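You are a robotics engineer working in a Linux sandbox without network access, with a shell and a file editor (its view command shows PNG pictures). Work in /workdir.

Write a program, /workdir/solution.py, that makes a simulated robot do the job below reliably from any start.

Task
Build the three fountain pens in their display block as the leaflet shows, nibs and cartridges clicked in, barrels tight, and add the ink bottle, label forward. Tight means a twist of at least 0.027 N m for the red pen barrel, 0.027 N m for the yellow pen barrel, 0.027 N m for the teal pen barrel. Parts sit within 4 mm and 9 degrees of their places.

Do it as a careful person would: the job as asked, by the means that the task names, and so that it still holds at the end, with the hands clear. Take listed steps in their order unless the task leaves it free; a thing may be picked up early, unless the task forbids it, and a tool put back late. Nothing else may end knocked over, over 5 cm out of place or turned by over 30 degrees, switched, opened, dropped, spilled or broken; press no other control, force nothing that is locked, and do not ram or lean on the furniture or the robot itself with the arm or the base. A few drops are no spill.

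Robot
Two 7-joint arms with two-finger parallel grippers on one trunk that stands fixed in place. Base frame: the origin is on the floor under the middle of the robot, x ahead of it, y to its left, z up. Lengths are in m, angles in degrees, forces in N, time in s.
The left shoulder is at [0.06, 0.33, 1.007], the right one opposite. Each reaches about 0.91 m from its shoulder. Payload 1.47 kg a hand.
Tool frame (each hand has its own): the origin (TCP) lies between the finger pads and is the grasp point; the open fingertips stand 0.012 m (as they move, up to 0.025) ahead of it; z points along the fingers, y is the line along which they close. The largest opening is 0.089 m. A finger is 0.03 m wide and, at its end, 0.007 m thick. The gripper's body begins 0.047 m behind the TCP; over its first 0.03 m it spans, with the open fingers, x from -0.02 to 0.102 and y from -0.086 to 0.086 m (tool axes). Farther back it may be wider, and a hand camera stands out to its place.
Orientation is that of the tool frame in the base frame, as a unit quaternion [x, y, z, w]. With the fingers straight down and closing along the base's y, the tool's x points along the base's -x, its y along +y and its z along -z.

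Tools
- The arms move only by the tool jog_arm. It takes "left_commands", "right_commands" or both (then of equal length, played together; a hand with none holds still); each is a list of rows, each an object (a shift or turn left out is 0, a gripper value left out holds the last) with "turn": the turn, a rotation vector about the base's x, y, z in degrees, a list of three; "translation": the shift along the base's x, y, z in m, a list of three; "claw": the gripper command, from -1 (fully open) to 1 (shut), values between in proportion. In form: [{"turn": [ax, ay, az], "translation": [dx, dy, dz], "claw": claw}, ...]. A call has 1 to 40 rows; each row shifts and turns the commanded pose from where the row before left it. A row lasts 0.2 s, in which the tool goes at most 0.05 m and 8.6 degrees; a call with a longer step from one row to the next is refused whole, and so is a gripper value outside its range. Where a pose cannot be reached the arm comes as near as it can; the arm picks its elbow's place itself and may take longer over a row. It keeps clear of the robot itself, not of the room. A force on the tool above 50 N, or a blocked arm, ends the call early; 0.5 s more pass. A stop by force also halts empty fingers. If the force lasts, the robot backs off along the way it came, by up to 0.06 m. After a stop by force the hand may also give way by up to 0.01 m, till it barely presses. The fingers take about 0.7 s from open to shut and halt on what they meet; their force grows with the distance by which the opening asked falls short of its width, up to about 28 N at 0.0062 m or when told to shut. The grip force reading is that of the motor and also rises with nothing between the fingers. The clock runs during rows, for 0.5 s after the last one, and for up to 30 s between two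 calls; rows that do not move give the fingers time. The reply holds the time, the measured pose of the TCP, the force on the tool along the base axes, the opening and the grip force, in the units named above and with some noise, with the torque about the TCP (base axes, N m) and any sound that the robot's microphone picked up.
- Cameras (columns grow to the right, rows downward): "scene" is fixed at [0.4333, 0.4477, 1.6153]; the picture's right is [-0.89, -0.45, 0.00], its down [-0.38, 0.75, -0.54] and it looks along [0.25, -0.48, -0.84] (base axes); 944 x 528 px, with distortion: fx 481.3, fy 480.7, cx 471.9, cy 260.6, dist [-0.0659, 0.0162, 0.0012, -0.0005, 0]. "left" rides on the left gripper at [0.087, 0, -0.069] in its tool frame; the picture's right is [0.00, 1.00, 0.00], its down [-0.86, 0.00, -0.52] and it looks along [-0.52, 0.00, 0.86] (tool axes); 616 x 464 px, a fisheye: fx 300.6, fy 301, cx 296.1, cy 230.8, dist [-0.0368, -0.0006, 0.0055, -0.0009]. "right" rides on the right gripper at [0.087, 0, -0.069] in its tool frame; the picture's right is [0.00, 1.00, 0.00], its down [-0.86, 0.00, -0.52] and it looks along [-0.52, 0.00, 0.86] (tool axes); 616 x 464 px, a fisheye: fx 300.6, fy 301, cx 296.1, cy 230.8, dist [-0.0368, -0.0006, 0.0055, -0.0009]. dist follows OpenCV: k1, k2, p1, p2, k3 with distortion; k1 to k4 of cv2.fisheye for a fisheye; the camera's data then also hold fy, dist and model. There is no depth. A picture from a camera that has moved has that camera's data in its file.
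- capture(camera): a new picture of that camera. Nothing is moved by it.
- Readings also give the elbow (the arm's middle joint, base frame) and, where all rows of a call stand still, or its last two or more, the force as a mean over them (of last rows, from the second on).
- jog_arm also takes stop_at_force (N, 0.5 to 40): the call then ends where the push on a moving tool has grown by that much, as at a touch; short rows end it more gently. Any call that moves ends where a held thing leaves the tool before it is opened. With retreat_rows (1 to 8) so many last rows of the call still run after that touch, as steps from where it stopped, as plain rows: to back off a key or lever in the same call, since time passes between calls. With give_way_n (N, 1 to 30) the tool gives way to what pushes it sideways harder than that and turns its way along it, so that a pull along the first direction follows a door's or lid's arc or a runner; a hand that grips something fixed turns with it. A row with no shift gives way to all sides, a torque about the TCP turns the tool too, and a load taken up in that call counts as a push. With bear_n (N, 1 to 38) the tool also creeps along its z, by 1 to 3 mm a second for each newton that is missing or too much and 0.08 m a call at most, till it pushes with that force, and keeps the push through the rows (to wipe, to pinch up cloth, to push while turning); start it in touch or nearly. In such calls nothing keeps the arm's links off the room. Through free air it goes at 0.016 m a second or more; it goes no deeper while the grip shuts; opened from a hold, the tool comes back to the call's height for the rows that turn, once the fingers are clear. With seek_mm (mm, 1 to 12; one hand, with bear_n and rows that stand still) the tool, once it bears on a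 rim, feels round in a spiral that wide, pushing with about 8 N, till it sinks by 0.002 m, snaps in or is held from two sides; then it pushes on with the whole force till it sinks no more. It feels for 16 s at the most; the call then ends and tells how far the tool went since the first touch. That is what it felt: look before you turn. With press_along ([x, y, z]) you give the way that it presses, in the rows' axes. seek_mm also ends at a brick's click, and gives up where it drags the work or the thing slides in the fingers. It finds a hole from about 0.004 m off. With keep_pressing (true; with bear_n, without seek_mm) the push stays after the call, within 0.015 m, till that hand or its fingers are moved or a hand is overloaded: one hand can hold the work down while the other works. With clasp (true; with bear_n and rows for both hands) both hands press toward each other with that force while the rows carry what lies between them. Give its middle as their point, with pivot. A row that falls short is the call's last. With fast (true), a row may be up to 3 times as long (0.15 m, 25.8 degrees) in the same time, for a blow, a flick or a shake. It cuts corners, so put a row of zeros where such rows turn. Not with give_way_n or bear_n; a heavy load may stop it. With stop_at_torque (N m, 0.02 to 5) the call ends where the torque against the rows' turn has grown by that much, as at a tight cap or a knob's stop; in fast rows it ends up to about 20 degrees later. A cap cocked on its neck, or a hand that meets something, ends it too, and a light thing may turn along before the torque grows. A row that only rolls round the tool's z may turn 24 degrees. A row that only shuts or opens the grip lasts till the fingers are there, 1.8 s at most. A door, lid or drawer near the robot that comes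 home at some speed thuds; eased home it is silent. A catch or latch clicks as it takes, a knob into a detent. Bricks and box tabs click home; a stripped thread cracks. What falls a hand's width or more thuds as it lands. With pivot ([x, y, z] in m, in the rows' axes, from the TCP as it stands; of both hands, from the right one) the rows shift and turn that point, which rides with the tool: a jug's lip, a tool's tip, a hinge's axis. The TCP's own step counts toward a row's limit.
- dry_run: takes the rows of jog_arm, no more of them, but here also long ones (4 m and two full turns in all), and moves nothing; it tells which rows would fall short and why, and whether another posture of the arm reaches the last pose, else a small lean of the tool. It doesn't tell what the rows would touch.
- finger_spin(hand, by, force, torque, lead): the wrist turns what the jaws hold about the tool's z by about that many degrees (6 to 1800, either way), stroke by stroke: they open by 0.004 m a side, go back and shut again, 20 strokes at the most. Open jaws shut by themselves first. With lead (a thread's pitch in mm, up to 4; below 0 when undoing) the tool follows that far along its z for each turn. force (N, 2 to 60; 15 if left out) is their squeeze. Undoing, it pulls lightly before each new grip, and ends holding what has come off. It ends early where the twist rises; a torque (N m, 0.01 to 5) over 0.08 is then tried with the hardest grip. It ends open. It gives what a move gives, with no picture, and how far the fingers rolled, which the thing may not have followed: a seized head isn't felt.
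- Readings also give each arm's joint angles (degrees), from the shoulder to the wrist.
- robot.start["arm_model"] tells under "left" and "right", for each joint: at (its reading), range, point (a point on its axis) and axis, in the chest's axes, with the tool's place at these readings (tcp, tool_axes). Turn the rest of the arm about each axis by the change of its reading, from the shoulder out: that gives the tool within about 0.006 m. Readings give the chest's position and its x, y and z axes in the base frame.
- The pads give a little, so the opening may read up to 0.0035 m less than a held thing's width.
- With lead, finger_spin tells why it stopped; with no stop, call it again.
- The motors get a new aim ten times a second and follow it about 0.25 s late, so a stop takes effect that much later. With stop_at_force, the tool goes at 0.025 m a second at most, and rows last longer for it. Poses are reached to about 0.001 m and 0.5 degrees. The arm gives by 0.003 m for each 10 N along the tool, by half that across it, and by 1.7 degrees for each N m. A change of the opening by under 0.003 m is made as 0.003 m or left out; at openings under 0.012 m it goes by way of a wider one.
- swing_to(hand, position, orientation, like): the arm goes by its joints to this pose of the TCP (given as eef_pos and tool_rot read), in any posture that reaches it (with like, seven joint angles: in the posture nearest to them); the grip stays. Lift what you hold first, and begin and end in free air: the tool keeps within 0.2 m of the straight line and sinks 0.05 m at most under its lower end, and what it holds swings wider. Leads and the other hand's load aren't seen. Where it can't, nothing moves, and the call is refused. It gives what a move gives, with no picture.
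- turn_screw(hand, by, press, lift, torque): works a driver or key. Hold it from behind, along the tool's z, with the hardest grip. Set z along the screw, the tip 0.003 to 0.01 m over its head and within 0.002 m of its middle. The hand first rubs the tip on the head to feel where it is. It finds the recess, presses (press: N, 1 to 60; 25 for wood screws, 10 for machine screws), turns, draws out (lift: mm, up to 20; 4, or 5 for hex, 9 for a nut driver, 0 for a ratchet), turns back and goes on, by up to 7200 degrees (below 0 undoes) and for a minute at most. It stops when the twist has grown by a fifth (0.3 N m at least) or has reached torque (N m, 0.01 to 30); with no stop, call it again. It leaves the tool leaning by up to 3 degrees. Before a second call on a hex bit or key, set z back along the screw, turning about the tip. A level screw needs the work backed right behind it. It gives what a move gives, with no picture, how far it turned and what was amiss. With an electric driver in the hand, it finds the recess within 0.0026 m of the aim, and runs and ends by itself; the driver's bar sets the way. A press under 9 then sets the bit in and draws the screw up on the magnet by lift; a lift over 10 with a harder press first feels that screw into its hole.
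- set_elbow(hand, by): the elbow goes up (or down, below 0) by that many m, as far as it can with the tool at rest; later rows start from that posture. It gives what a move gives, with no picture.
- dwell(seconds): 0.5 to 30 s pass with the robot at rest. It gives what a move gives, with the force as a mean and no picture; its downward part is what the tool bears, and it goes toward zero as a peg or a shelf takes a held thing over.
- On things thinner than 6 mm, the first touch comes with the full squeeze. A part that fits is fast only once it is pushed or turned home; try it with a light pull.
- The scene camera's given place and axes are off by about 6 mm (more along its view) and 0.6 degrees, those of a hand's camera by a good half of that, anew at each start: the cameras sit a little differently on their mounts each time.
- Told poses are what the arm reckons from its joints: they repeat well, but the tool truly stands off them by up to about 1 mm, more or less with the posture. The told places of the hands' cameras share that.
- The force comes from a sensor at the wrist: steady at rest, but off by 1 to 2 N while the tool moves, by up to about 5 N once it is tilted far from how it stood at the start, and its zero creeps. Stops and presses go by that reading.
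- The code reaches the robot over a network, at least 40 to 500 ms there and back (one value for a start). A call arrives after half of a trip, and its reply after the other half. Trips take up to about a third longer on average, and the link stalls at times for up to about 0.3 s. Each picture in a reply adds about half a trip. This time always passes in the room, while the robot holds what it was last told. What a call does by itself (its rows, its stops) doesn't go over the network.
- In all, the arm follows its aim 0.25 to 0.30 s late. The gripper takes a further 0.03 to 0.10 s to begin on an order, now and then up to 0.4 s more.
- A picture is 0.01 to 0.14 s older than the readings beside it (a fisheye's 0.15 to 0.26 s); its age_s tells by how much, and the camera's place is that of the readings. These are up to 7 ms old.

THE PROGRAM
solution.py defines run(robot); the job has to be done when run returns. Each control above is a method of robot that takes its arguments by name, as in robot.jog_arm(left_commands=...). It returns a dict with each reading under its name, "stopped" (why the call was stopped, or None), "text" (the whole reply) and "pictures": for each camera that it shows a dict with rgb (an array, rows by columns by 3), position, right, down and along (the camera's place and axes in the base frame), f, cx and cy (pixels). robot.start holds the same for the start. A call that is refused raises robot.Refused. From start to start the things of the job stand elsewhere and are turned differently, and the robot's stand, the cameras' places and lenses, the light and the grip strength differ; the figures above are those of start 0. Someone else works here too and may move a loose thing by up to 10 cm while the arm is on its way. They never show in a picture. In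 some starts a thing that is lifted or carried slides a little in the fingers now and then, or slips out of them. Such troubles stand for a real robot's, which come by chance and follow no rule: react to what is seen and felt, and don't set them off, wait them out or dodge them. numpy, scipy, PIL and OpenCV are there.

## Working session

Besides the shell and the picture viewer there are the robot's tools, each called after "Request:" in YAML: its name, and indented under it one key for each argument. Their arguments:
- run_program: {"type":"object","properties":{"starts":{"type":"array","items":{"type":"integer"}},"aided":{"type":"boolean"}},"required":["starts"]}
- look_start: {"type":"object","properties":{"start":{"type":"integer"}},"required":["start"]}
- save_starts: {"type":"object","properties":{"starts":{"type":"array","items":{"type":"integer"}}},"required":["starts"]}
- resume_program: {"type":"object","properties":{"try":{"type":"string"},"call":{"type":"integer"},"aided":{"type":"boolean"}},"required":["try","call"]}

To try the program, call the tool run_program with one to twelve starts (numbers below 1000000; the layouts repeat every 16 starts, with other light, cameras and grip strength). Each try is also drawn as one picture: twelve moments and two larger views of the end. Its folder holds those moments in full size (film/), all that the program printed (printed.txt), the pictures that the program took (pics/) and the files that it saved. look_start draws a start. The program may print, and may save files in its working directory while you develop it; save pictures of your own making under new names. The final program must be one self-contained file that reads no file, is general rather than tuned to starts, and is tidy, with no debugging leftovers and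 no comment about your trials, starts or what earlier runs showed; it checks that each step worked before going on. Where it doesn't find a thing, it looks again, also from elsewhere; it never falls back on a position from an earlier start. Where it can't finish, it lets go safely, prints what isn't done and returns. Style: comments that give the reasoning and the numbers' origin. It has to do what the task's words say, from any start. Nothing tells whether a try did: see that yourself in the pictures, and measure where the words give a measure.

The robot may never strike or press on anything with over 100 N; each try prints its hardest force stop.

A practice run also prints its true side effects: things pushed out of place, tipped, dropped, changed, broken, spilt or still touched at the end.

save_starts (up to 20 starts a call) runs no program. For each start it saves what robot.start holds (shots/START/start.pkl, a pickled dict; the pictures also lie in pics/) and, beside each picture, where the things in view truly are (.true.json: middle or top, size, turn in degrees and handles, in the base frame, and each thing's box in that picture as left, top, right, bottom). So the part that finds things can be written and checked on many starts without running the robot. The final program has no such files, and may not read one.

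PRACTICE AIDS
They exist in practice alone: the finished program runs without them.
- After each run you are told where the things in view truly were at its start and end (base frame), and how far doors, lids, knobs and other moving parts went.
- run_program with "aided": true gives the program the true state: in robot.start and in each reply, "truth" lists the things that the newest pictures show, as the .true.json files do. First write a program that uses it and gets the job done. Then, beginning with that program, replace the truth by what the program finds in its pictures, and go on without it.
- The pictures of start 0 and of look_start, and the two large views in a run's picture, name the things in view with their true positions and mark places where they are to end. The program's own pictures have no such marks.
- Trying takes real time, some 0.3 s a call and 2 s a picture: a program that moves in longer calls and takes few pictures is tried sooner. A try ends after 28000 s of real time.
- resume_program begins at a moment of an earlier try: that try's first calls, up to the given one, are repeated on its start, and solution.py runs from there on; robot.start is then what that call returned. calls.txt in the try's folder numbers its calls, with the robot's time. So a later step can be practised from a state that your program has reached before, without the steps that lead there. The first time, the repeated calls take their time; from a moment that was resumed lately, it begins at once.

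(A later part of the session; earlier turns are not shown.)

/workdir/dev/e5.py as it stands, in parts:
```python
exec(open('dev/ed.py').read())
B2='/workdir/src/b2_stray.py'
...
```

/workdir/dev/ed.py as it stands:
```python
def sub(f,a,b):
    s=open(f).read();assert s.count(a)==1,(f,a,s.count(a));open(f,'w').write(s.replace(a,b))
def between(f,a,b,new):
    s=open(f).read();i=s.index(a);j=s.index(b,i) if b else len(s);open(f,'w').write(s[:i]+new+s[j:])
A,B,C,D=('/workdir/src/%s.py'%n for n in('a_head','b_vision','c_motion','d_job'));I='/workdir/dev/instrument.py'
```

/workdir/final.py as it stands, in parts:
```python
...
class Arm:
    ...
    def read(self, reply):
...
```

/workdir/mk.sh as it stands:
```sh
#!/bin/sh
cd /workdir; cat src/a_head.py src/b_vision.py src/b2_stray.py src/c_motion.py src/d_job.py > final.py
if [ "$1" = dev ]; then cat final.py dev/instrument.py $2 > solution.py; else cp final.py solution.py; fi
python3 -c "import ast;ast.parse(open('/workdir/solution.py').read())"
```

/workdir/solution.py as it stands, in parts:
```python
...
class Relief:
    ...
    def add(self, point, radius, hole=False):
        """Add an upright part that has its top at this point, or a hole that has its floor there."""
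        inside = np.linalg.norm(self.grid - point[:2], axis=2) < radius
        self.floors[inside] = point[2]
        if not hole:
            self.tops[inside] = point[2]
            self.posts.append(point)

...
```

Request:
run_program:
  starts: [1,3,7,10]
  aided: true

```text
start 1: the program ran to its end; ended at 128 s after 80 calls; force stops 0; side effects: none; picture: runs/077_start1/film.png
truly, at the start (base frame, m): pen display block middle [0.791, -0.009, 0.756], turned -78.0 degrees; red pen cap middle [0.643, 0.234, 0.775], turned -103.0 degrees; yellow pen cap middle [0.63, 0.176, 0.775], turned -103.0 degrees; teal pen cap middle [0.657, 0.292, 0.775], turned -103.0 degrees; square ink bottle middle [0.607, -0.105, 0.77], turned -72.0 degrees; red nib unit middle [0.57, 0.19, 0.785], turned -103.0 degrees; red ink cartridge middle [0.671, -0.316, 0.769], turned -85.0 degrees; red pen barrel middle [0.725, -0.251, 0.785], turned -85.0 degrees; yellow nib unit middle [0.597, 0.306, 0.785], turned -103.0 degrees; yellow ink cartridge middle [0.666, -0.256, 0.769], turned -85.0 degrees; yellow pen barrel middle [0.731, -0.311, 0.785], turned -85.0 degrees; teal nib unit middle [0.583, 0.248, 0.785], turned -103.0 degrees; teal ink cartridge middle [0.661, -0.196, 0.769], turned -85.0 degrees; teal pen barrel middle [0.72, -0.191, 0.785], turned -85.0 degrees; pen parts rack middle [0.696, -0.254, 0.75], turned -85.0 degrees
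truly, at the end (base frame, m): pen display block middle [0.791, -0.009, 0.756], turned -78.0 degrees; red pen cap middle [0.643, 0.234, 0.775], turned -103.0 degrees; yellow pen cap middle [0.63, 0.176, 0.775], turned -103.0 degrees; teal pen cap middle [0.796, -0.039, 0.781], turned -78.0 degrees; square ink bottle middle [0.607, -0.105, 0.77], turned -72.0 degrees; red nib unit middle [0.57, 0.19, 0.785], turned -103.0 degrees; red ink cartridge middle [0.671, -0.316, 0.769], turned -85.0 degrees; red pen barrel middle [0.725, -0.251, 0.785], turned -85.0 degrees; yellow nib unit middle [0.597, 0.306, 0.785], turned -103.0 degrees; yellow ink cartridge middle [0.666, -0.256, 0.769], turned -85.0 degrees; yellow pen barrel middle [0.731, -0.311, 0.785], turned -85.0 degrees; teal nib unit middle [0.583, 0.248, 0.785], turned -103.0 degrees; teal ink cartridge middle [0.661, -0.196, 0.769], turned -85.0 degrees; teal pen barrel middle [0.72, -0.191, 0.785], turned -85.0 degrees; pen parts rack middle [0.696, -0.254, 0.75], turned -85.0 degrees; pen parts rack middle [0.615, 0.241, 0.765], turned -103.0 degrees

start 3: the program ran to its end; ended at 126 s after 79 calls; force stops 0; side effects: none; picture: runs/077_start3/film.png
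truly, at the start (base frame, m): pen display block middle [0.739, 0.003, 0.756], turned -63.0 degrees; red pen cap middle [0.726, 0.285, 0.775], turned -57.0 degrees; yellow pen cap middle [0.759, 0.235, 0.775], turned -57.0 degrees; teal pen cap middle [0.694, 0.335, 0.775], turned -57.0 degrees; square ink bottle middle [0.555, -0.118, 0.77], turned -89.0 degrees; red nib unit middle [0.707, 0.201, 0.785], turned -57.0 degrees; red ink cartridge middle [0.67, -0.33, 0.769], turned -120.0 degrees; red pen barrel middle [0.752, -0.308, 0.785], turned -120.0 degrees; yellow nib unit middle [0.642, 0.302, 0.785], turned -57.0 degrees; yellow ink cartridge middle [0.7, -0.278, 0.769], turned -120.0 degrees; yellow pen barrel middle [0.722, -0.36, 0.785], turned -120.0 degrees; teal nib unit middle [0.674, 0.252, 0.785], turned -57.0 degrees; teal ink cartridge middle [0.729, -0.226, 0.769], turned -120.0 degrees; teal pen barrel middle [0.781, -0.256, 0.785], turned -120.0 degrees; pack of birthday cards middle [0.566, -0.87, 0.95], turned -90.0 degrees; pack of birthday cards middle [0.7, -0.737, 1.197], turned 180.0 degrees
truly, at the end (base frame, m): pen display block middle [0.739, 0.003, 0.756], turned -63.0 degrees; red pen cap middle [0.726, 0.285, 0.775], turned -57.0 degrees; yellow pen cap middle [0.759, 0.234, 0.775], turned -57.0 degrees; teal pen cap middle [0.751, -0.025, 0.781], turned -63.0 degrees; square ink bottle middle [0.555, -0.118, 0.77], turned -89.0 degrees; red nib unit middle [0.707, 0.201, 0.785], turned -57.0 degrees; red ink cartridge middle [0.67, -0.33, 0.769], turned -120.0 degrees; red pen barrel middle [0.752, -0.308, 0.785], turned -120.0 degrees; yellow nib unit middle [0.642, 0.302, 0.785], turned -57.0 degrees; yellow ink cartridge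 middle [0.7, -0.278, 0.769], turned -120.0 degrees; yellow pen barrel middle [0.722, -0.36, 0.785], turned -120.0 degrees; teal nib unit middle [0.674, 0.251, 0.785], turned -57.0 degrees; teal ink cartridge middle [0.729, -0.226, 0.769], turned -120.0 degrees; teal pen barrel middle [0.781, -0.256, 0.785], turned -120.0 degrees; pen parts rack middle [0.726, -0.293, 0.75], turned -120.0 degrees; pen parts rack middle [0.702, 0.269, 0.765], turned -57.0 degrees

start 7: the program ran to its end; ended at 129 s after 84 calls; force stops 0; side effects: none; picture: runs/077_start7/film.png
truly, at the start (base frame, m): pen display block middle [0.777, -0.014, 0.756], turned -102.0 degrees; red pen cap middle [0.641, 0.163, 0.775], turned -90.0 degrees; yellow pen cap middle [0.641, 0.103, 0.775], turned -90.0 degrees; teal pen cap middle [0.641, 0.223, 0.775], turned -90.0 degrees; square ink bottle middle [0.6, -0.116, 0.77], turned -96.0 degrees; red nib unit middle [0.58, 0.103, 0.785], turned -90.0 degrees; red ink cartridge middle [0.716, -0.372, 0.769], turned -76.0 degrees; red pen barrel middle [0.76, -0.3, 0.785], turned -76.0 degrees; yellow nib unit middle [0.58, 0.223, 0.785], turned -90.0 degrees; yellow ink cartridge middle [0.702, -0.314, 0.769], turned -76.0 degrees; yellow pen barrel middle [0.775, -0.358, 0.785], turned -76.0 degrees; teal nib unit middle [0.58, 0.163, 0.785], turned -90.0 degrees; teal ink cartridge middle [0.687, -0.256, 0.769], turned -76.0 degrees; teal pen barrel middle [0.745, -0.241, 0.785], turned -76.0 degrees
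truly, at the end (base frame, m): pen display block middle [0.777, -0.014, 0.756], turned -102.0 degrees; red pen cap middle [0.641, 0.163, 0.775], turned -90.0 degrees; yellow pen cap middle [0.641, 0.103, 0.775], turned -90.0 degrees; teal pen cap middle [0.77, -0.043, 0.781], turned -99.0 degrees; square ink bottle middle [0.6, -0.116, 0.77], turned -96.0 degrees; red nib unit middle [0.58, 0.103, 0.785], turned -90.0 degrees; red ink cartridge middle [0.716, -0.372, 0.769], turned -76.0 degrees; red pen barrel middle [0.76, -0.3, 0.785], turned -76.0 degrees; yellow nib unit middle [0.58, 0.223, 0.785], turned -90.0 degrees; yellow ink cartridge middle [0.702, -0.314, 0.769], turned -76.0 degrees; yellow pen barrel middle [0.775, -0.358, 0.785], turned -76.0 degrees; teal nib unit middle [0.58, 0.163, 0.785], turned -90.0 degrees; teal ink cartridge middle [0.687, -0.256, 0.769], turned -76.0 degrees; teal pen barrel middle [0.745, -0.241, 0.785], turned -76.0 degrees; pen parts rack middle [0.731, -0.307, 0.75], turned -76.0 degrees; pen parts rack middle [0.613, 0.163, 0.765], turned -90.0 degrees

start 10: the program ran to its end; ended at 146 s after 85 calls; force stops 0; side effects: none; picture: runs/077_start10/film.png
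truly, at the start (base frame, m): pen display block middle [0.696, -0.012, 0.756], turned -97.0 degrees; red pen cap middle [0.646, 0.237, 0.775], turned -87.0 degrees; yellow pen cap middle [0.649, 0.177, 0.775], turned -87.0 degrees; teal pen cap middle [0.642, 0.296, 0.775], turned -87.0 degrees; square ink bottle middle [0.55, -0.202, 0.77], turned -77.0 degrees; red nib unit middle [0.588, 0.173, 0.785], turned -87.0 degrees; red ink cartridge middle [0.706, -0.311, 0.769], turned -105.0 degrees; red pen barrel middle [0.779, -0.269, 0.785], turned -105.0 degrees; yellow nib unit middle [0.58, 0.293, 0.785], turned -87.0 degrees; yellow ink cartridge middle [0.721, -0.254, 0.769], turned -105.0 degrees; yellow pen barrel middle [0.764, -0.327, 0.785], turned -105.0 degrees; teal nib unit middle [0.584, 0.233, 0.785], turned -87.0 degrees; teal ink cartridge middle [0.737, -0.196, 0.769], turned -105.0 degrees; teal pen barrel middle [0.795, -0.211, 0.785], turned -105.0 degrees
truly, at the end (base frame, m): pen display block middle [0.696, -0.012, 0.756], turned -97.0 degrees; red pen cap middle [0.646, 0.237, 0.775], turned -87.0 degrees; yellow pen cap middle [0.649, 0.177, 0.775], turned -87.0 degrees; teal pen cap middle [0.692, -0.042, 0.781], turned -97.0 degrees; square ink bottle middle [0.55, -0.202, 0.77], turned -77.0 degrees; red nib unit middle [0.588, 0.173, 0.785], turned -87.0 degrees; red ink cartridge middle [0.706, -0.311, 0.769], turned -105.0 degrees; red pen barrel middle [0.779, -0.269, 0.785], turned -105.0 degrees; yellow nib unit middle [0.58, 0.293, 0.785], turned -87.0 degrees; yellow ink cartridge middle [0.721, -0.254, 0.769], turned -105.0 degrees; yellow pen barrel middle [0.764, -0.327, 0.785], turned -105.0 degrees; teal nib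 unit middle [0.584, 0.233, 0.785], turned -87.0 degrees; teal ink cartridge middle [0.737, -0.196, 0.769], turned -105.0 degrees; teal pen barrel middle [0.795, -0.211, 0.785], turned -105.0 degrees; pen parts rack middle [0.75, -0.261, 0.75], turned -105.0 degrees; pen parts rack middle [0.617, 0.235, 0.765], turned -87.0 degrees
```

```bash
cd /workdir && tail -25 runs/077_start1/printed.txt | cut -c1-250; sed -n 80,120p dev/instrument.py
```

```text
 
def run(robot):
    out=sys.stdout;sys.stdout=open('log.txt','w')
    try: _run(Spy(robot))
    except Exception: note('EXC',traceback.format_exc())
    sys.stdout.close();sys.stdout=out
    pickle.dump(LOG,open('log.pkl','wb'))
    print('\n'.join(n[:300] for n in NOTES[:SHOW]),open('log.txt').read().split('\n')[-2][:100])
```

```bash
cd /workdir && ls -la runs/077_start1/ && tail -12 runs/077_start1/log.txt | cut -c1-260; tail -4 runs/077_start1/calls.txt | cut -c1-200; cat runs/077_start1/printed.txt | wc
```

```text
total 1740
drwxr-xr-x   4 agent agent    4096 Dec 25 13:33 .
drwxr-xr-x 271 agent agent   12288 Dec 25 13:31 ..
-rw-r--r--   1 agent agent    1406 Jan  1  1970 calls.txt
drwxr-xr-x   2 agent agent    4096 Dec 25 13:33 film
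-rw-r--r--   1 agent agent 1577672 Jan  1  1970 film.png
-rw-r--r--   1 agent agent   55658 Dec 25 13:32 log.pkl
-rw-r--r--   1 agent agent   12537 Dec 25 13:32 log.txt
drwxr-xr-x   2 agent agent    4096 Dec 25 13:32 pics
-rw-r--r--   1 agent agent       2 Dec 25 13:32 printed.txt
-rw-r--r--   1 agent agent   93140 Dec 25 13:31 solution.py
    return find_stray(views, self.relief(), part, self.colour, homes)
  File "solution.py", line 1612, in w
    r=f(*a,**k);show(a,k,r);return r
                ~~~~^^^^^^^
  File "solution.py", line 1629, in _shown
    note('  saw',s.colour[0],s.part.name,'%.2f'%sc,m.round(3),'az %d tilt %d'%(np.degrees(np.arctan2(ax[1],ax[0])),np.degrees(np.arccos(ax[2]))),*(('err',((m-t['centre'])*1000).round(),'T',t['yaw'],t['tilt']) if t else ()))
    ~~~~^^^^^^^^^^^^^^^^^^^^^^^^^^^^^^^^^^^^^^^^^^^^^^^^^^^^^^^^^^^^^^^^^^^^^^^^^^^^^^^^^^^^^^^^^^^^^^^^^^^^^^^^^^^^^^^^^^^^^^^^^^^^^^^^^^^^^^^^^^^^^^^^^^^^^^^^^^^^^^^^^^^^^^^^^^^^^^^^^^^^^^^^^^^^^^^^^^^^^^^^^^^^^^^^^^^^^^^
  File "solution.py", line 1695, in note
    if s.startswith('  saw') and float(s.split()[1])<0.4 or 'slipped' in s: print('NOTE',s)
                                 ~~~~~^^^^^^^^^^^^^^
ValueError: could not convert string to float: 't'

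77 123.4 s jog_arm
78 127.1 s jog_arm
79 128.1 s dwell
80 128.2 s capture
      1       0       2
```

```bash
cd /workdir && python3 - <<'E'
exec(open('dev/ed.py').read())
sub('dev/x22.py',"if s.startswith('  saw') and float(s.split()[1])<0.4 or 'slipped' in s:","if s.startswith('  saw') and not s.split()[1][0].isdigit() and s.split()[1][0]!='-' or 'slipped' in s:")
E
./mk.sh dev dev/x22.py
```

```text
(no output)
```

Request:
run_program:
  starts: [1,3,7,10]
  aided: true

```text
start 1: the program ran to its end; ended at 1484 s after 773 calls; force stops 0; side effects: none; picture: runs/078_start1/film.png
truly, at the start (base frame, m): pen display block middle [0.791, -0.009, 0.756], turned -78.0 degrees; red pen cap middle [0.643, 0.234, 0.775], turned -103.0 degrees; yellow pen cap middle [0.63, 0.176, 0.775], turned -103.0 degrees; teal pen cap middle [0.657, 0.292, 0.775], turned -103.0 degrees; square ink bottle middle [0.607, -0.105, 0.77], turned -72.0 degrees; red nib unit middle [0.57, 0.19, 0.785], turned -103.0 degrees; red ink cartridge middle [0.671, -0.316, 0.769], turned -85.0 degrees; red pen barrel middle [0.725, -0.251, 0.785], turned -85.0 degrees; yellow nib unit middle [0.597, 0.306, 0.785], turned -103.0 degrees; yellow ink cartridge middle [0.666, -0.256, 0.769], turned -85.0 degrees; yellow pen barrel middle [0.731, -0.311, 0.785], turned -85.0 degrees; teal nib unit middle [0.583, 0.248, 0.785], turned -103.0 degrees; teal ink cartridge middle [0.661, -0.196, 0.769], turned -85.0 degrees; teal pen barrel middle [0.72, -0.191, 0.785], turned -85.0 degrees; pen parts rack middle [0.696, -0.254, 0.75], turned -85.0 degrees
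truly, at the end (base frame, m): pen display block middle [0.791, -0.009, 0.756], turned -78.0 degrees; red pen cap middle [0.771, 0.079, 0.781], turned -78.0 degrees; yellow pen cap middle [0.783, 0.02, 0.781], turned -76.0 degrees; teal pen cap middle [0.796, -0.039, 0.781], turned -79.0 degrees; square ink bottle middle [0.808, -0.091, 0.78], turned -78.0 degrees; red nib unit middle [0.773, 0.079, 0.808], turned -77.0 degrees; red pen barrel middle [0.773, 0.079, 0.858], turned -61.0 degrees; yellow nib unit middle [0.785, 0.02, 0.808], turned -78.0 degrees; yellow pen barrel middle [0.785, 0.02, 0.858], turned -60.0 degrees; teal nib unit middle [0.797, -0.038, 0.808], turned -80.0 degrees; teal pen barrel middle [0.797, -0.038, 0.858], turned -79.0 degrees; pen parts rack middle [0.615, 0.241, 0.765], turned -103.0 degrees; pen parts rack middle [0.696, -0.254, 0.75], turned -85.0 degrees
  label after 1 looks, aside -4
DROP 0.75 [ 0.746 -0.088  0.877]
!! the right hand fell short
  saw 1.12 [ 0.708 -0.03   0.758] az 116 tilt 88 err [-0.  0.  1.] T 116.0 90
  saw 1.16 [ 0.708 -0.03   0.759] az 120 tilt 90 err [-0. -0.  2.] T 116.0 90
  Grip l aside -30 lean 35 skew 0.00 lev 34
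  saw 1.11 [ 0.598 -0.122  0.756] az 111 tilt 89 err [-1. -1. -1.] T 111.0 90
  Grip r aside 95 lean -20 skew 0.03 up 69
  saw 0.76 [ 0.571 -0.199  0.769] az -124 tilt 2 err [-1.  1. -2.] T -166.0 0
RECOVERED in slot
!! it was not between the fingers
  saw 0.72 [ 0.566 -0.285  0.769] az 144 tilt 2 err [-0. -1. -2.] T 102.0 0
  saw 0.73 [ 0.566 -0.284  0.769] az -173 tilt 3 err [-0.  0. -2.] T 102.0 0
RECOVERED in slot
  label after 3 looks, aside 6
INPOCKET
!! pretend
  saw 0.73 [ 0.806 -0.092  0.779] az 119 tilt 2 err [-2. -1. -1.] T -78.0 0
RECOVERED in pen
END True [0.808, -0.091, 0.78] 0 0 Done.

start 3: the program ran to its end; ended at 1401 s after 732 calls; force stops 0; side effects: none; picture: runs/078_start3/film.png
truly, at the start (base frame, m): pen display block middle [0.739, 0.003, 0.756], turned -63.0 degrees; red pen cap middle [0.726, 0.285, 0.775], turned -57.0 degrees; yellow pen cap middle [0.759, 0.235, 0.775], turned -57.0 degrees; teal pen cap middle [0.694, 0.335, 0.775], turned -57.0 degrees; square ink bottle middle [0.555, -0.118, 0.77], turned -89.0 degrees; red nib unit middle [0.707, 0.201, 0.785], turned -57.0 degrees; red ink cartridge middle [0.67, -0.33, 0.769], turned -120.0 degrees; red pen barrel middle [0.752, -0.308, 0.785], turned -120.0 degrees; yellow nib unit middle [0.642, 0.302, 0.785], turned -57.0 degrees; yellow ink cartridge middle [0.7, -0.278, 0.769], turned -120.0 degrees; yellow pen barrel middle [0.722, -0.36, 0.785], turned -120.0 degrees; teal nib unit middle [0.674, 0.252, 0.785], turned -57.0 degrees; teal ink cartridge middle [0.729, -0.226, 0.769], turned -120.0 degrees; teal pen barrel middle [0.781, -0.256, 0.785], turned -120.0 degrees; pack of birthday cards middle [0.566, -0.87, 0.95], turned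 -90.0 degrees; pack of birthday cards middle [0.7, -0.737, 1.197], turned 180.0 degrees
truly, at the end (base frame, m): pen display block middle [0.739, 0.003, 0.756], turned -63.0 degrees; red pen cap middle [0.697, 0.082, 0.781], turned -65.0 degrees; yellow pen cap middle [0.724, 0.029, 0.781], turned -64.0 degrees; teal pen cap middle [0.751, -0.025, 0.781], turned -64.0 degrees; square ink bottle middle [0.778, -0.073, 0.78], turned -63.0 degrees; red nib unit middle [0.699, 0.083, 0.808], turned -64.0 degrees; red pen barrel middle [0.699, 0.083, 0.858], turned -88.0 degrees; yellow nib unit middle [0.725, 0.029, 0.808], turned -63.0 degrees; yellow pen barrel middle [0.726, 0.029, 0.858], turned -89.0 degrees; teal nib unit middle [0.752, -0.025, 0.808], turned -63.0 degrees; teal pen barrel middle [0.752, -0.025, 0.858], turned -101.0 degrees; pen parts rack middle [0.702, 0.269, 0.765], turned -57.0 degrees; pen parts rack middle [0.726, -0.293, 0.75], turned -120.0 degrees
  label after 1 looks, aside -22
DROP 0.38 [ 0.644 -0.096  0.884]
  saw 1.10 [ 0.633 -0.016  0.755] az 123 tilt 89 err [ 0.  1. -2.] T 170.0 90
  saw 1.08 [ 0.633 -0.016  0.756] az 123 tilt 87 err [-0.  1. -1.] T 170.0 90
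  Grip l aside -25 lean 35 skew 0.01 lev 35
  saw 1.08 [ 0.599 -0.121  0.756] az 113 tilt 90 err [-0. -0. -1.] T 113.0 90
  Grip r aside 95 lean -25 skew 0.00 up 65
  saw 0.77 [ 0.592 -0.2    0.768] az 142 tilt 1 err [ 1.  0. -3.] T -166.0 0
RECOVERED in slot
  label after 4 looks, aside -1
INPOCKET
!! pretend
  saw 0.74 [ 0.777 -0.073  0.779] az 61 tilt 1 err [-1.  0. -1.] T -63.0 0
RECOVERED in pen
END True [0.778, -0.073, 0.78] 0 0 Done.

start 7: the program ran to its end; ended at 1371 s after 742 calls; force stops 0; side effects: none; picture: runs/078_start7/film.png
truly, at the start (base frame, m): pen display block middle [0.777, -0.014, 0.756], turned -102.0 degrees; red pen cap middle [0.641, 0.163, 0.775], turned -90.0 degrees; yellow pen cap middle [0.641, 0.103, 0.775], turned -90.0 degrees; teal pen cap middle [0.641, 0.223, 0.775], turned -90.0 degrees; square ink bottle middle [0.6, -0.116, 0.77], turned -96.0 degrees; red nib unit middle [0.58, 0.103, 0.785], turned -90.0 degrees; red ink cartridge middle [0.716, -0.372, 0.769], turned -76.0 degrees; red pen barrel middle [0.76, -0.3, 0.785], turned -76.0 degrees; yellow nib unit middle [0.58, 0.223, 0.785], turned -90.0 degrees; yellow ink cartridge middle [0.702, -0.314, 0.769], turned -76.0 degrees; yellow pen barrel middle [0.775, -0.358, 0.785], turned -76.0 degrees; teal nib unit middle [0.58, 0.163, 0.785], turned -90.0 degrees; teal ink cartridge middle [0.687, -0.256, 0.769], turned -76.0 degrees; teal pen barrel middle [0.745, -0.241, 0.785], turned -76.0 degrees
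truly, at the end (base frame, m): pen display block middle [0.777, -0.014, 0.756], turned -102.0 degrees; red pen cap middle [0.794, 0.074, 0.781], turned -101.0 degrees; yellow pen cap middle [0.781, 0.015, 0.781], turned -101.0 degrees; teal pen cap middle [0.768, -0.043, 0.781], turned -105.0 degrees; square ink bottle middle [0.759, -0.097, 0.78], turned -102.0 degrees; red nib unit middle [0.795, 0.074, 0.808], turned -100.0 degrees; red pen barrel middle [0.795, 0.074, 0.858], turned -49.0 degrees; yellow nib unit middle [0.783, 0.015, 0.808], turned -103.0 degrees; yellow pen barrel middle [0.783, 0.015, 0.858], turned -50.0 degrees; teal nib unit middle [0.77, -0.044, 0.808], turned -106.0 degrees; teal pen barrel middle [0.77, -0.044, 0.858], turned -65.0 degrees; pen parts rack middle [0.612, 0.161, 0.765], turned -90.0 degrees; pen parts rack middle [0.731, -0.307, 0.75], turned -76.0 degrees
  label after 1 looks, aside -27
DROP 0.22 [ 0.627 -0.124  0.88 ]
  saw 1.12 [ 0.632 -0.053  0.756] az 115 tilt 88 err [-0.  0. -1.] T 72.0 90
  saw 1.10 [ 0.632 -0.053  0.757] az 115 tilt 90 err [0. 0. 0.] T 72.0 90
  Grip l aside -30 lean 35 skew 0.01 lev 36
  saw 1.10 [ 0.599 -0.12   0.756] az 116 tilt 90 err [ 0. -0. -1.] T 114.0 90
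  Grip r aside 95 lean -25 skew 0.05 up 65
  saw 0.79 [ 0.591 -0.2    0.769] az 158 tilt 2 err [ 1. -0. -2.] T -166.0 0
RECOVERED in slot
  label after 6 looks, aside 0
INPOCKET
!! pretend
  saw 0.74 [ 0.758 -0.097  0.78 ] az 5 tilt 1 err [-1. -0.  0.] T -102.0 0
RECOVERED in pen
END True [0.759, -0.097, 0.78] 0 0 Done.

start 10: the program ran to its end; ended at 1386 s after 646 calls; force stops 0; side effects: none; picture: runs/078_start10/film.png
truly, at the start (base frame, m): pen display block middle [0.696, -0.012, 0.756], turned -97.0 degrees; red pen cap middle [0.646, 0.237, 0.775], turned -87.0 degrees; yellow pen cap middle [0.649, 0.177, 0.775], turned -87.0 degrees; teal pen cap middle [0.642, 0.296, 0.775], turned -87.0 degrees; square ink bottle middle [0.55, -0.202, 0.77], turned -77.0 degrees; red nib unit middle [0.588, 0.173, 0.785], turned -87.0 degrees; red ink cartridge middle [0.706, -0.311, 0.769], turned -105.0 degrees; red pen barrel middle [0.779, -0.269, 0.785], turned -105.0 degrees; yellow nib unit middle [0.58, 0.293, 0.785], turned -87.0 degrees; yellow ink cartridge middle [0.721, -0.254, 0.769], turned -105.0 degrees; yellow pen barrel middle [0.764, -0.327, 0.785], turned -105.0 degrees; teal nib unit middle [0.584, 0.233, 0.785], turned -87.0 degrees; teal ink cartridge middle [0.737, -0.196, 0.769], turned -105.0 degrees; teal pen barrel middle [0.795, -0.211, 0.785], turned -105.0 degrees
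truly, at the end (base frame, m): pen display block middle [0.696, -0.012, 0.756], turned -97.0 degrees; red pen cap middle [0.704, 0.077, 0.781], turned -94.0 degrees; yellow pen cap middle [0.698, 0.018, 0.781], turned -98.0 degrees; teal pen cap middle [0.691, -0.042, 0.781], turned -99.0 degrees; square ink bottle middle [0.687, -0.096, 0.78], turned -97.0 degrees; red nib unit middle [0.705, 0.077, 0.808], turned -95.0 degrees; red pen barrel middle [0.705, 0.077, 0.858], turned -75.0 degrees; yellow nib unit middle [0.7, 0.018, 0.808], turned -98.0 degrees; yellow pen barrel middle [0.7, 0.018, 0.858], turned -77.0 degrees; teal nib unit middle [0.692, -0.042, 0.808], turned -99.0 degrees; teal pen barrel middle [0.692, -0.042, 0.858], turned -92.0 degrees; pen parts rack middle [0.617, 0.235, 0.765], turned -87.0 degrees; pen parts rack middle [0.75, -0.261, 0.75], turned -105.0 degrees
  label after 1 looks, aside -1
DROP 0.7 [ 0.652 -0.129  0.878]
  saw 1.14 [ 0.662 -0.198  0.76 ] az -145 tilt 90 err [1. 0. 3.] T 38.0 90
  saw 1.16 [ 0.663 -0.199  0.761] az -149 tilt 92 err [ 2. -1.  4.] T 38.0 90
  Grip r aside 20 lean 35 skew 0.04 lev 32
  saw 1.12 [ 0.591 -0.279  0.755] az -85 tilt 89 err [ 2.  0. -2.] T 96.0 90
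  Grip r aside -95 lean -20 skew 0.01 up 69
  saw 0.80 [ 0.591 -0.199  0.77 ] az 155 tilt 0 err [-0.  1. -1.] T 14.0 0
RECOVERED in slot
  label after 2 looks, aside -2
INPOCKET
!! pretend
  saw 0.77 [ 0.687 -0.095  0.78 ] az 172 tilt 1 err [-0.  1. -0.] T -97.0 0
RECOVERED in pen
END True [0.687, -0.096, 0.78] 0 0 Done.
```

```bash
cd /workdir && grep -n "NOTE" runs/078_start1/log.txt | tail -22 | cut -c1-160; n=$(grep -n "RECOVERED blue" runs/078_start1/log.txt | head -1 | cut -d: -f1); sed -n "$n,$((n+42))p" runs/078_start1/log.txt | cut -c1-230
```

```text
124:NOTE   saw r cap 0.69 [0.774 0.078 0.781] az 148 tilt 3 err [ 3. -1. -0.] T -78.0 0
487:NOTE   label after 1 looks, aside -4
497:NOTE DROP 0.75 [ 0.746 -0.088  0.877]
498:NOTE !! it slipped from the fingers
503:NOTE !! the right hand fell short
524:NOTE   saw 1.12 [ 0.708 -0.03   0.758] az 116 tilt 88 err [-0.  0.  1.] T 116.0 90
537:NOTE   saw 1.16 [ 0.708 -0.03   0.759] az 120 tilt 90 err [-0. -0.  2.] T 116.0 90
539:NOTE   Grip l aside -30 lean 35 skew 0.00 lev 34
562:NOTE   saw 1.11 [ 0.598 -0.122  0.756] az 111 tilt 89 err [-1. -1. -1.] T 111.0 90
564:NOTE   Grip r aside 95 lean -20 skew 0.03 up 69
587:NOTE   saw 0.76 [ 0.571 -0.199  0.769] az -124 tilt 2 err [-1.  1. -2.] T -166.0 0
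588:NOTE RECOVERED in slot
612:NOTE !! it was not between the fingers
636:NOTE   saw 0.72 [ 0.566 -0.285  0.769] az 144 tilt 2 err [-0. -1. -2.] T 102.0 0
649:NOTE   saw 0.73 [ 0.566 -0.284  0.769] az -173 tilt 3 err [-0.  0. -2.] T 102.0 0
650:NOTE RECOVERED in slot
682:NOTE   label after 3 looks, aside 6
704:NOTE INPOCKET
705:NOTE !! pretend
729:NOTE   saw 0.73 [ 0.806 -0.092  0.779] az 119 tilt 2 err [-2. -1. -1.] T -78.0 0
730:NOTE RECOVERED in pen
735:NOTE END True [0.808, -0.091, 0.78] 0 0sed: -e expression #1, char 1: unknown command: ','
```

```bash
cd /workdir && sed -n "497,506p;588,622p" runs/078_start1/log.txt | cut -c1-260; grep -n "def swing_home" -A32 src/c_motion.py; grep -n "def take" -A28 src/c_motion.py
```

```text
NOTE DROP 0.75 [ 0.746 -0.088  0.877]
NOTE !! it slipped from the fingers
ink bottle: it slipped from the fingers
_attempt3/release r 1018.1 p [ 0.7465 -0.0877  0.8773] foot 0.8511 e [0.  0.  0.1] F [1.6, 0.6, 0.7] M [-0.11, 0.24, 0.0] g 0.03 0.1 q [ 17  69  10  22 -11  83  21]  
_attempt3/go_home r 1019.1 p [ 0.7448 -0.0892  0.8862] foot 0.8862 e [ 189.8  210.8 -108.8] F [1.8, 0.4, 1.1] M [-0.08, 0.28, 0.0] g 0.03 0.1 q [ 17  68  10  22 -11  84  21]  ['right hand out of reach, approached as far as the arm can: row 1 (row 1: the arm is
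_attempt3/go_home r 1020.1 p [ 0.7448 -0.0891  0.8864] foot 0.8864 e [ 189.8  210.9 -108.6] F [1.7, 0.3, 0.8] M [-0.07, 0.27, 0.01] g 0.03 0.1 q [ 17  68  10  22 -11  84  21]  
NOTE !! the right hand fell short
_attempt3/add_bottle/_rrun/find l 1023.9 p [0.5557 0.2992 0.995 ] foot 0.9950 e [ 0.7 -0.8  0. ] F [-0.5, 0.2, 0.5] M [-0.01, -0.02, 0.0] g 0.0279 0.0 q [-14 -10  17 125   3  44   1]  
  SEARCH SteppedRack [(array([  0.6167,   0.2409, -12.9509]), np.float64(1.0)), (array([  0.6246,   0.2753, -12.9607]), np.float64(0.64)), (array([  0.6167,   0.2409, -12.9384]), np.float64(1.0)), (array([  0.6249,   0.2765, -12.9422]), np.float64(0.64))]
  LOC 55 SteppedRack True [  0.6167   0.2409 -12.9509] err [ 1.7 -0.1  0. ]
NOTE RECOVERED in slot
tle/_fetch/fetch_bottle/take_arm/go_home r 1229.6 p [ 0.5548 -0.2994  0.9944] foot 0.9944 e [-0.2  0.6 -0.6] F [1.6, -0.1, 0.4] M [0.0, 0.26, 0.0] g 0.0504 0.1 q [-15 -10  18 125   2  45   2]  
3/add_bottle/_fetch/fetch_bottle/release r 1230.7 p [ 0.5547 -0.2993  0.9945] foot 0.9945 e [-0.2  0.5 -0.4] F [1.7, 0.0, 0.3] M [-0.01, 0.26, 0.0] g 0.0603 0.0 q [-15 -10  18 125   2  45   2]  
mpt3/add_bottle/_fetch/fetch_bottle/find r 1231.5 p [ 0.5547 -0.2993  0.9945] foot 0.9945 e [-0.3  0.7 -0.5] F [1.6, -0.2, 0.5] M [0.0, 0.26, 0.0] g 0.0603 0.1 q [-15 -10  18 125   2  45   2]  
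  SEARCH Bottle [(array([ 0.5697, -0.1976, 13.2573]), np.float64(0.74)), (array([ 0.5699, -0.198 , 10.0962]), np.float64(0.66)), (array([ 0.5696, -0.1975, 14.5929]), np.float64(0.72)), (array([  0.5696,  -0.1975, -74.8917]), np.float64(0.71))]
  LOC 74 Bottle True [ 0.5697 -0.1976 13.2573] err [-2.3  2.4 89.3]
_bottle/_face/face_label/sight/stand_off r 1236.1 p [ 0.4821 -0.2184  0.8606] foot 0.8606 e [ 0.3 -0.1  0.6] F [1.6, -0.1, 0.6] M [-0.02, 0.24, 0.05] g 0.0603 0.1 q [  8 -12  12 161  23  -5 -16]  
  SEARCH Bottle [(array([ 0.5696, -0.2005, 14.4823]), np.float64(0.5)), (array([ 0.5697, -0.2009, 15.4783]), np.float64(0.62)), (array([ 0.5696, -0.1999, 12.6249]), np.float64(0.5)), (array([  0.5697,  -0.2009, -74.2236]), np.float64(0.62))]
  LOC 75 Bottle True [ 0.5697 -0.2009 15.4783] err [-2.3 -0.9 91.5]
  LABEL False
h_bottle/_face/face_label/take/come_down r 1240.0 p [ 0.5701 -0.201   0.8074] foot 0.8074 e [ 0.4 -0.2  0.4] F [1.6, -0.2, 0.4] M [-0.02, 0.21, 0.12] g 0.0603 0.1 q [  57   22  -52  128   79   43 -113]  
tle/_face/face_label/take/come_down/feel r 1241.4 p [ 0.5699 -0.2007  0.7923] foot 0.7923 e [0.1 0.2 0.3] F [1.4, -0.1, 0.6] M [-0.05, 0.19, 0.1] g 0.0603 0.0 q [  55   24  -50  128   82   44 -116]  
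fetch/fetch_bottle/_face/face_label/take r 1242.6 p [ 0.5699 -0.2006  0.7925] foot 0.7925 e [0.1 0.3 0.5] F [1.4, -0.1, 0.8] M [-0.02, 0.21, 0.1] g 0.0237 27.7 q [  55   24  -50  128   82   44 -116]  
tle/_fetch/fetch_bottle/_face/face_label r 1246.9 p [ 0.5701 -0.2023  0.7952] foot 0.7427 e [ 0.2 -1.4 -0.8] F [1.4, 0.1, -0.3] M [-0.01, 0.23, -0.08] g 0.0237 27.9 q [ 97  56 -72 130  60  22  18]  
fetch/fetch_bottle/_face/face_label/feel r 1248.2 p [ 0.5703 -0.2022  0.7928] foot 0.7403 e [ 0.4 -0.9  2.3] F [1.5, 0.1, 0.7] M [-0.02, 0.21, -0.08] g 0.0237 27.7 q [ 96  56 -71 130  60  21  18] STOP 
ch/fetch_bottle/_face/face_label/release r 1249.4 p [ 0.5703 -0.2022  0.7928] foot 0.7403 e [ 0.4 -0.9  0.5] F [1.5, 0.1, 0.6] M [0.0, 0.25, -0.07] g 0.06 0.1 q [ 96  56 -71 130  60  21  18]  
ch/fetch_bottle/_face/face_label/go_home r 1253.0 p [ 0.555  -0.2986  0.9956] foot 0.9956 e [0.  1.4 0.6] F [1.5, -0.1, 0.4] M [0.0, 0.22, 0.0] g 0.06 0.0 q [ 108   28 -114  123   34   52  -20]  
_bottle/_face/face_label/sight/stand_off r 1258.7 p [ 0.4816 -0.2251  0.8596] foot 0.8596 e [-1.1 -0.2 -0.4] F [1.6, 0.0, 0.7] M [-0.03, 0.26, 0.04] g 0.06 0.0 q [ 19 -12  -4 162   9  -5  -9]  
  SEARCH Bottle [(array([ 0.5691, -0.2022, 13.846 ]), np.float64(0.62)), (array([ 0.5691, -0.2022, 14.7434]), np.float64(0.59)), (array([ 0.5691, -0.2021, 12.6356]), np.float64(0.63)), (array([  0.5691,  -0.2022, -75.1039]), np.float64(0.59))]
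  LOC 76 Bottle True [ 0.5691 -0.2021 12.6356] err [  -2.9    0.9 -182.4]
  LABEL False
h_bottle/_face/face_label/take/come_down r 1263.2 p [ 0.5691 -0.2036  0.808 ] foot 0.8080 e [-0.  -1.5  1. ] F [1.5, -0.2, 0.5] M [-0.03, 0.19, 0.11] g 0.06 0.1 q [ 122  -32 -114  135    6   11  -66]  
tle/_face/face_label/take/come_down/feel r 1264.7 p [ 0.5691 -0.2025  0.7923] foot 0.7923 e [-0.1  0.1  0.3] F [1.6, -0.1, 0.7] M [-0.05, 0.22, 0.12] g 0.06 0.0 q [ 125  -34 -117  135    5    9  -66]  
fetch/fetch_bottle/_face/face_label/take r 1265.9 p [ 0.5692 -0.2025  0.7924] foot 0.7924 e [0.  0.1 0.4] F [1.5, -0.3, 0.5] M [-0.02, 0.21, 0.13] g 0.0 22.3 q [ 125  -34 -117  135    5    9  -66]  
NOTE !! it was not between the fingers
ink bottle: it was not between the fingers
_attempt3/release r 1267.1 p [ 0.5692 -0.2025  0.7924] foot 0.7924 e [0. 0. 0.] F [1.4, -0.2, 0.7] M [-0.05, 0.21, 0.12] g 0.03 0.1 q [ 125  -34 -117  135    5    9  -66]  
_attempt3/go_home r 1270.6 p [ 0.5555 -0.3004  0.9954] foot 0.9954 e [ 0.5 -0.4  0.4] F [1.4, 0.3, 0.6] M [-0.05, 0.24, -0.01] g 0.03 0.0 q [ 46 -13 -40 125 -14  46  14]  
_attempt3/add_bottle/_rrun/find l 1273.3 p [0.5553 0.2998 0.9958] foot 0.9958 e [ 0.3 -0.2  0.7] F [-0.7, -0.1, 0.4] M [0.02, -0.07, -0.01] g 0.0435 0.1 q [-10 -10  13 124   2  45   2]  
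  SEARCH SteppedRack [(array([  0.6168,   0.2407, -12.9625]), np.float64(1.0)), (array([  0.6245,   0.2744, -12.998 ]), np.float64(0.65)), (array([  0.6168,   0.2407, -12.9725]), np.float64(1.0)), (array([  0.6248,   0.2758, -12.9764]), np.float64(0.64))]
  LOC 77 SteppedRack True [  0.6168   0.2407 -12.9625] err [ 1.8 -0.3  0. ]
_attempt3/add_bottle/_rrun/find r 1275.6 p [ 0.5554 -0.2995  0.9955] foot 0.9955 e [0.4 0.5 0.1] F [1.7, -0.1, 0.6] M [0.01, 0.28, 0.01] g 0.03 0.1 q [  3  -9   0 124  -2  45   5]  
  SEARCH FlatRack [(array([ 0.6942, -0.2542,  4.9165]), np.float64(1.0)), (array([ 0.6942, -0.2542,  4.9373]), np.float64(1.0)), (array([ 0.6913, -0.2209,  5.0338]), np.float64(0.55)), (array([ 0.6942, -0.2542,  4.898 ]), np.float64(1.0))]
  LOC 78 FlatRack True [ 0.6942 -0.2542  4.9165] err [-1.8 -0.2 -0.1]
_attempt3/add_bottle/_rrun/find r 1277.8 p [ 0.5553 -0.2996  0.9956] foot 0.9956 e [0.3 0.4 0.2] F [1.6, 0.0, 0.8] M [-0.02, 0.27, 0.0] g 0.03 0.1 q [  3  -9   0 124  -2  45   5]  
181:    def swing_home(self):
182-        rotation = stance(0, 20)
183-        with suppress(self.robot.Refused):  # then the arm goes on in the posture that it has
184-            self.read(self.robot.swing_to(hand=self.hand, like=EASY_POSTURE,
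185-                                          position=(self.home - rotation.apply(CORNER)).tolist(),
186-                                          orientation=rotation.as_quat().tolist()))
187-            self.aim_here()
188-
189-    def go_home(self):
190-        """Draw back to the arm's own side. The joints drift into twisted postures from move to
191-        move and would end at their limits, so here they are brought back."""
192-        if np.linalg.norm(self.point - self.home) > 0.01:
193-            with suppress(Unfinished):
194-                # Far out the arm cannot rise much, so the rest of the height is gained on the way.
195-                rise = self.rows(at(self.aim, max(self.aim[2], CLEAR + self.hold)), step=0.03)
196-                self.move(rise + PAUSE + self.rows(self.home, stance(0, 20)))
197-        if abs(self.joints - EASY_POSTURE).max() > 25:
198-            self.swing_home()
199-
200-    @contextmanager
201-    def carrying(self):
202-        """Where the carrying fails with the thing still in hand, set it down where it was taken."""
203-        point, rotation = self.aim, self.aim_rotation
204-        try:
205-            yield
206-        except Unfinished:
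207-            if self.hold and self.gap > 0.004:
208-                self.aim_here()
209-                self.go_home()
210-                self.over(point + 0.03 * UP, rotation)
211-                self.feel(point[2] - self.hold)
212-            raise
213-
222:def take(arm, foot, rotation, pinch, length, width):
223-    """Pinch an upright thing so far above its foot."""
224-    come_down(arm, foot + pinch * UP, rotation, foot[2] + length + 0.006)
225-    arm.play(claw(0))
226-    if abs(arm.gap - width) > 0.003:
227-        raise Unfinished("it was not between the fingers")
228-    arm.hold = arm.point[2] - foot[2]
229-
230-
231-def peck(arm, aim, rim, inside, goal, play, tries=80):
232-    """Lower the held part at aim toward the height goal; tells whether its foot got below inside.
233-    After a touch it is lifted over the rim and tried beside, since dragged along it would take
234-    the loose work with it. play is how far from the hole's middle the part still goes in."""
235-    offsets = np.mgrid[-4:4.1:0.2, -4:4.1:0.2, 0:1].reshape(3, -1).T / 1000
236-    misses = []
237-    for _ in range(tries):
238-        asked, touched = arm.aim, arm.feel(goal)
239-        if arm.gap < 0.004:
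240-            raise Unfinished("it slipped from the fingers")
241-        if not touched or arm.foot < inside or arm.snapped:
242-            return True
243-        if 0.001 < arm.foot - rim < 0.006:  # it met the rim early, so it has slid down in the fingers
244-            arm.hold += arm.foot - rim - 0.0005
245-        # Each miss makes the hole less likely where the hand was and, less so, where it was sent.
246-        # Sight is mostly good to 1 mm, but a part that has tipped in the fingers adds up to 3 mm.
247-        misses += [(arm.point, 0.75), (at(asked, arm.point[2]), 0.25)]
248-        odds = (1 + (offsets ** 2).sum(1) / 0.002 ** 2) ** -2
249-        for point, weight in misses:
250-            if point[2] - arm.hold >= inside:
```

```bash
cd /workdir && ./mk.sh && awk 'length>110' solution.py | wc -l && wc -l solution.py && (python3 -m pyflakes solution.py 2>&1 | head) ; cat src/a_head.py; python3 - <<'E'
import ast,re,collections
s=open('/workdir/solution.py').read();t=ast.parse(s)
names=set()
for n in ast.walk(t):
    if isinstance(n,(ast.FunctionDef,ast.ClassDef)): names.add(n.name)
    if isinstance(n,ast.Name) and isinstance(n.ctx,ast.Store): names.add(n.id)
    if isinstance(n,ast.alias): names.add(n.asname or n.name)
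    if isinstance(n,ast.Attribute) and isinstance(n.ctx,ast.Store): names.add(n.attr)
    if isinstance(n,ast.arg): names.add(n.arg)
print([n for n in names if len(re.findall(r'\b'+re.escape(n)+r'\b',s))<2])
E
grep -n -i -E "start[s ]|trial|earlier|debug|run [0-9]" solution.py
```

```text
0
1567 solution.py
python3.13: No module named pyflakes
"""Build three fountain pens in their display block and add the ink bottle.

The order is the leaflet's: caps, nibs, cartridges, barrels, bottle. The block, the two racks
and the bottle are found by fitting their outlines to the hand cameras' pictures, anew before
every grip and every insertion. The last millimetre of each insertion is found by touch. A cap
is then checked by sight, a nib or cartridge by its click, a barrel by its twist. A part that
gets away is looked for, picked up as it lies and stood up again.

Lengths are in m, angles in degrees, forces in N. The things' sizes, colours and the heights of
their rims and seats are measured ones; the figures of arms and cameras are from the robot's data.
"""
from collections import namedtuple
from contextlib import contextmanager, suppress
from copy import copy
from functools import cache
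from itertools import permutations, product, takewhile

import cv2
import numpy as np
from scipy.spatial.transform import Rotation
from scipy.stats.qmc import Halton

UP = np.array([0.0, 0.0, 1.0])
TABLE = 0.74
CLEAR = 0.915  # a height above the finished pens


class Unfinished(Exception):
    """A step did not work; the message tells what was seen or felt."""


def heading(azimuth):
    """The level unit vector at this azimuth (degrees from the base's x)."""
    angle = np.radians(azimuth)
    return np.stack([np.cos(angle), np.sin(angle), 0 * angle], -1)


def at(point, z):
    return np.array([point[0], point[1], z])


def placed(pose, points):
    """Points given as (to the right, to the back, height) on a thing at pose (x, y, facing),
    in the base frame. Facing is the azimuth along which one looks at the thing's front."""
    axes = np.array([heading(pose[2] - 90), heading(pose[2]), UP])
    return np.asarray(points, float) @ axes + at(pose, 0)


def unit(vectors):
    return vectors / np.linalg.norm(vectors, axis=-1, keepdims=True)


[]
104:    return [[start + direction * length * (k + 0.5) / count, direction, contrast] for k in range(count)]
650:        for shift in np.diff(start + shares * (point - start) - turned.apply(CORNER), axis=0):
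813:        start = arm.point
```

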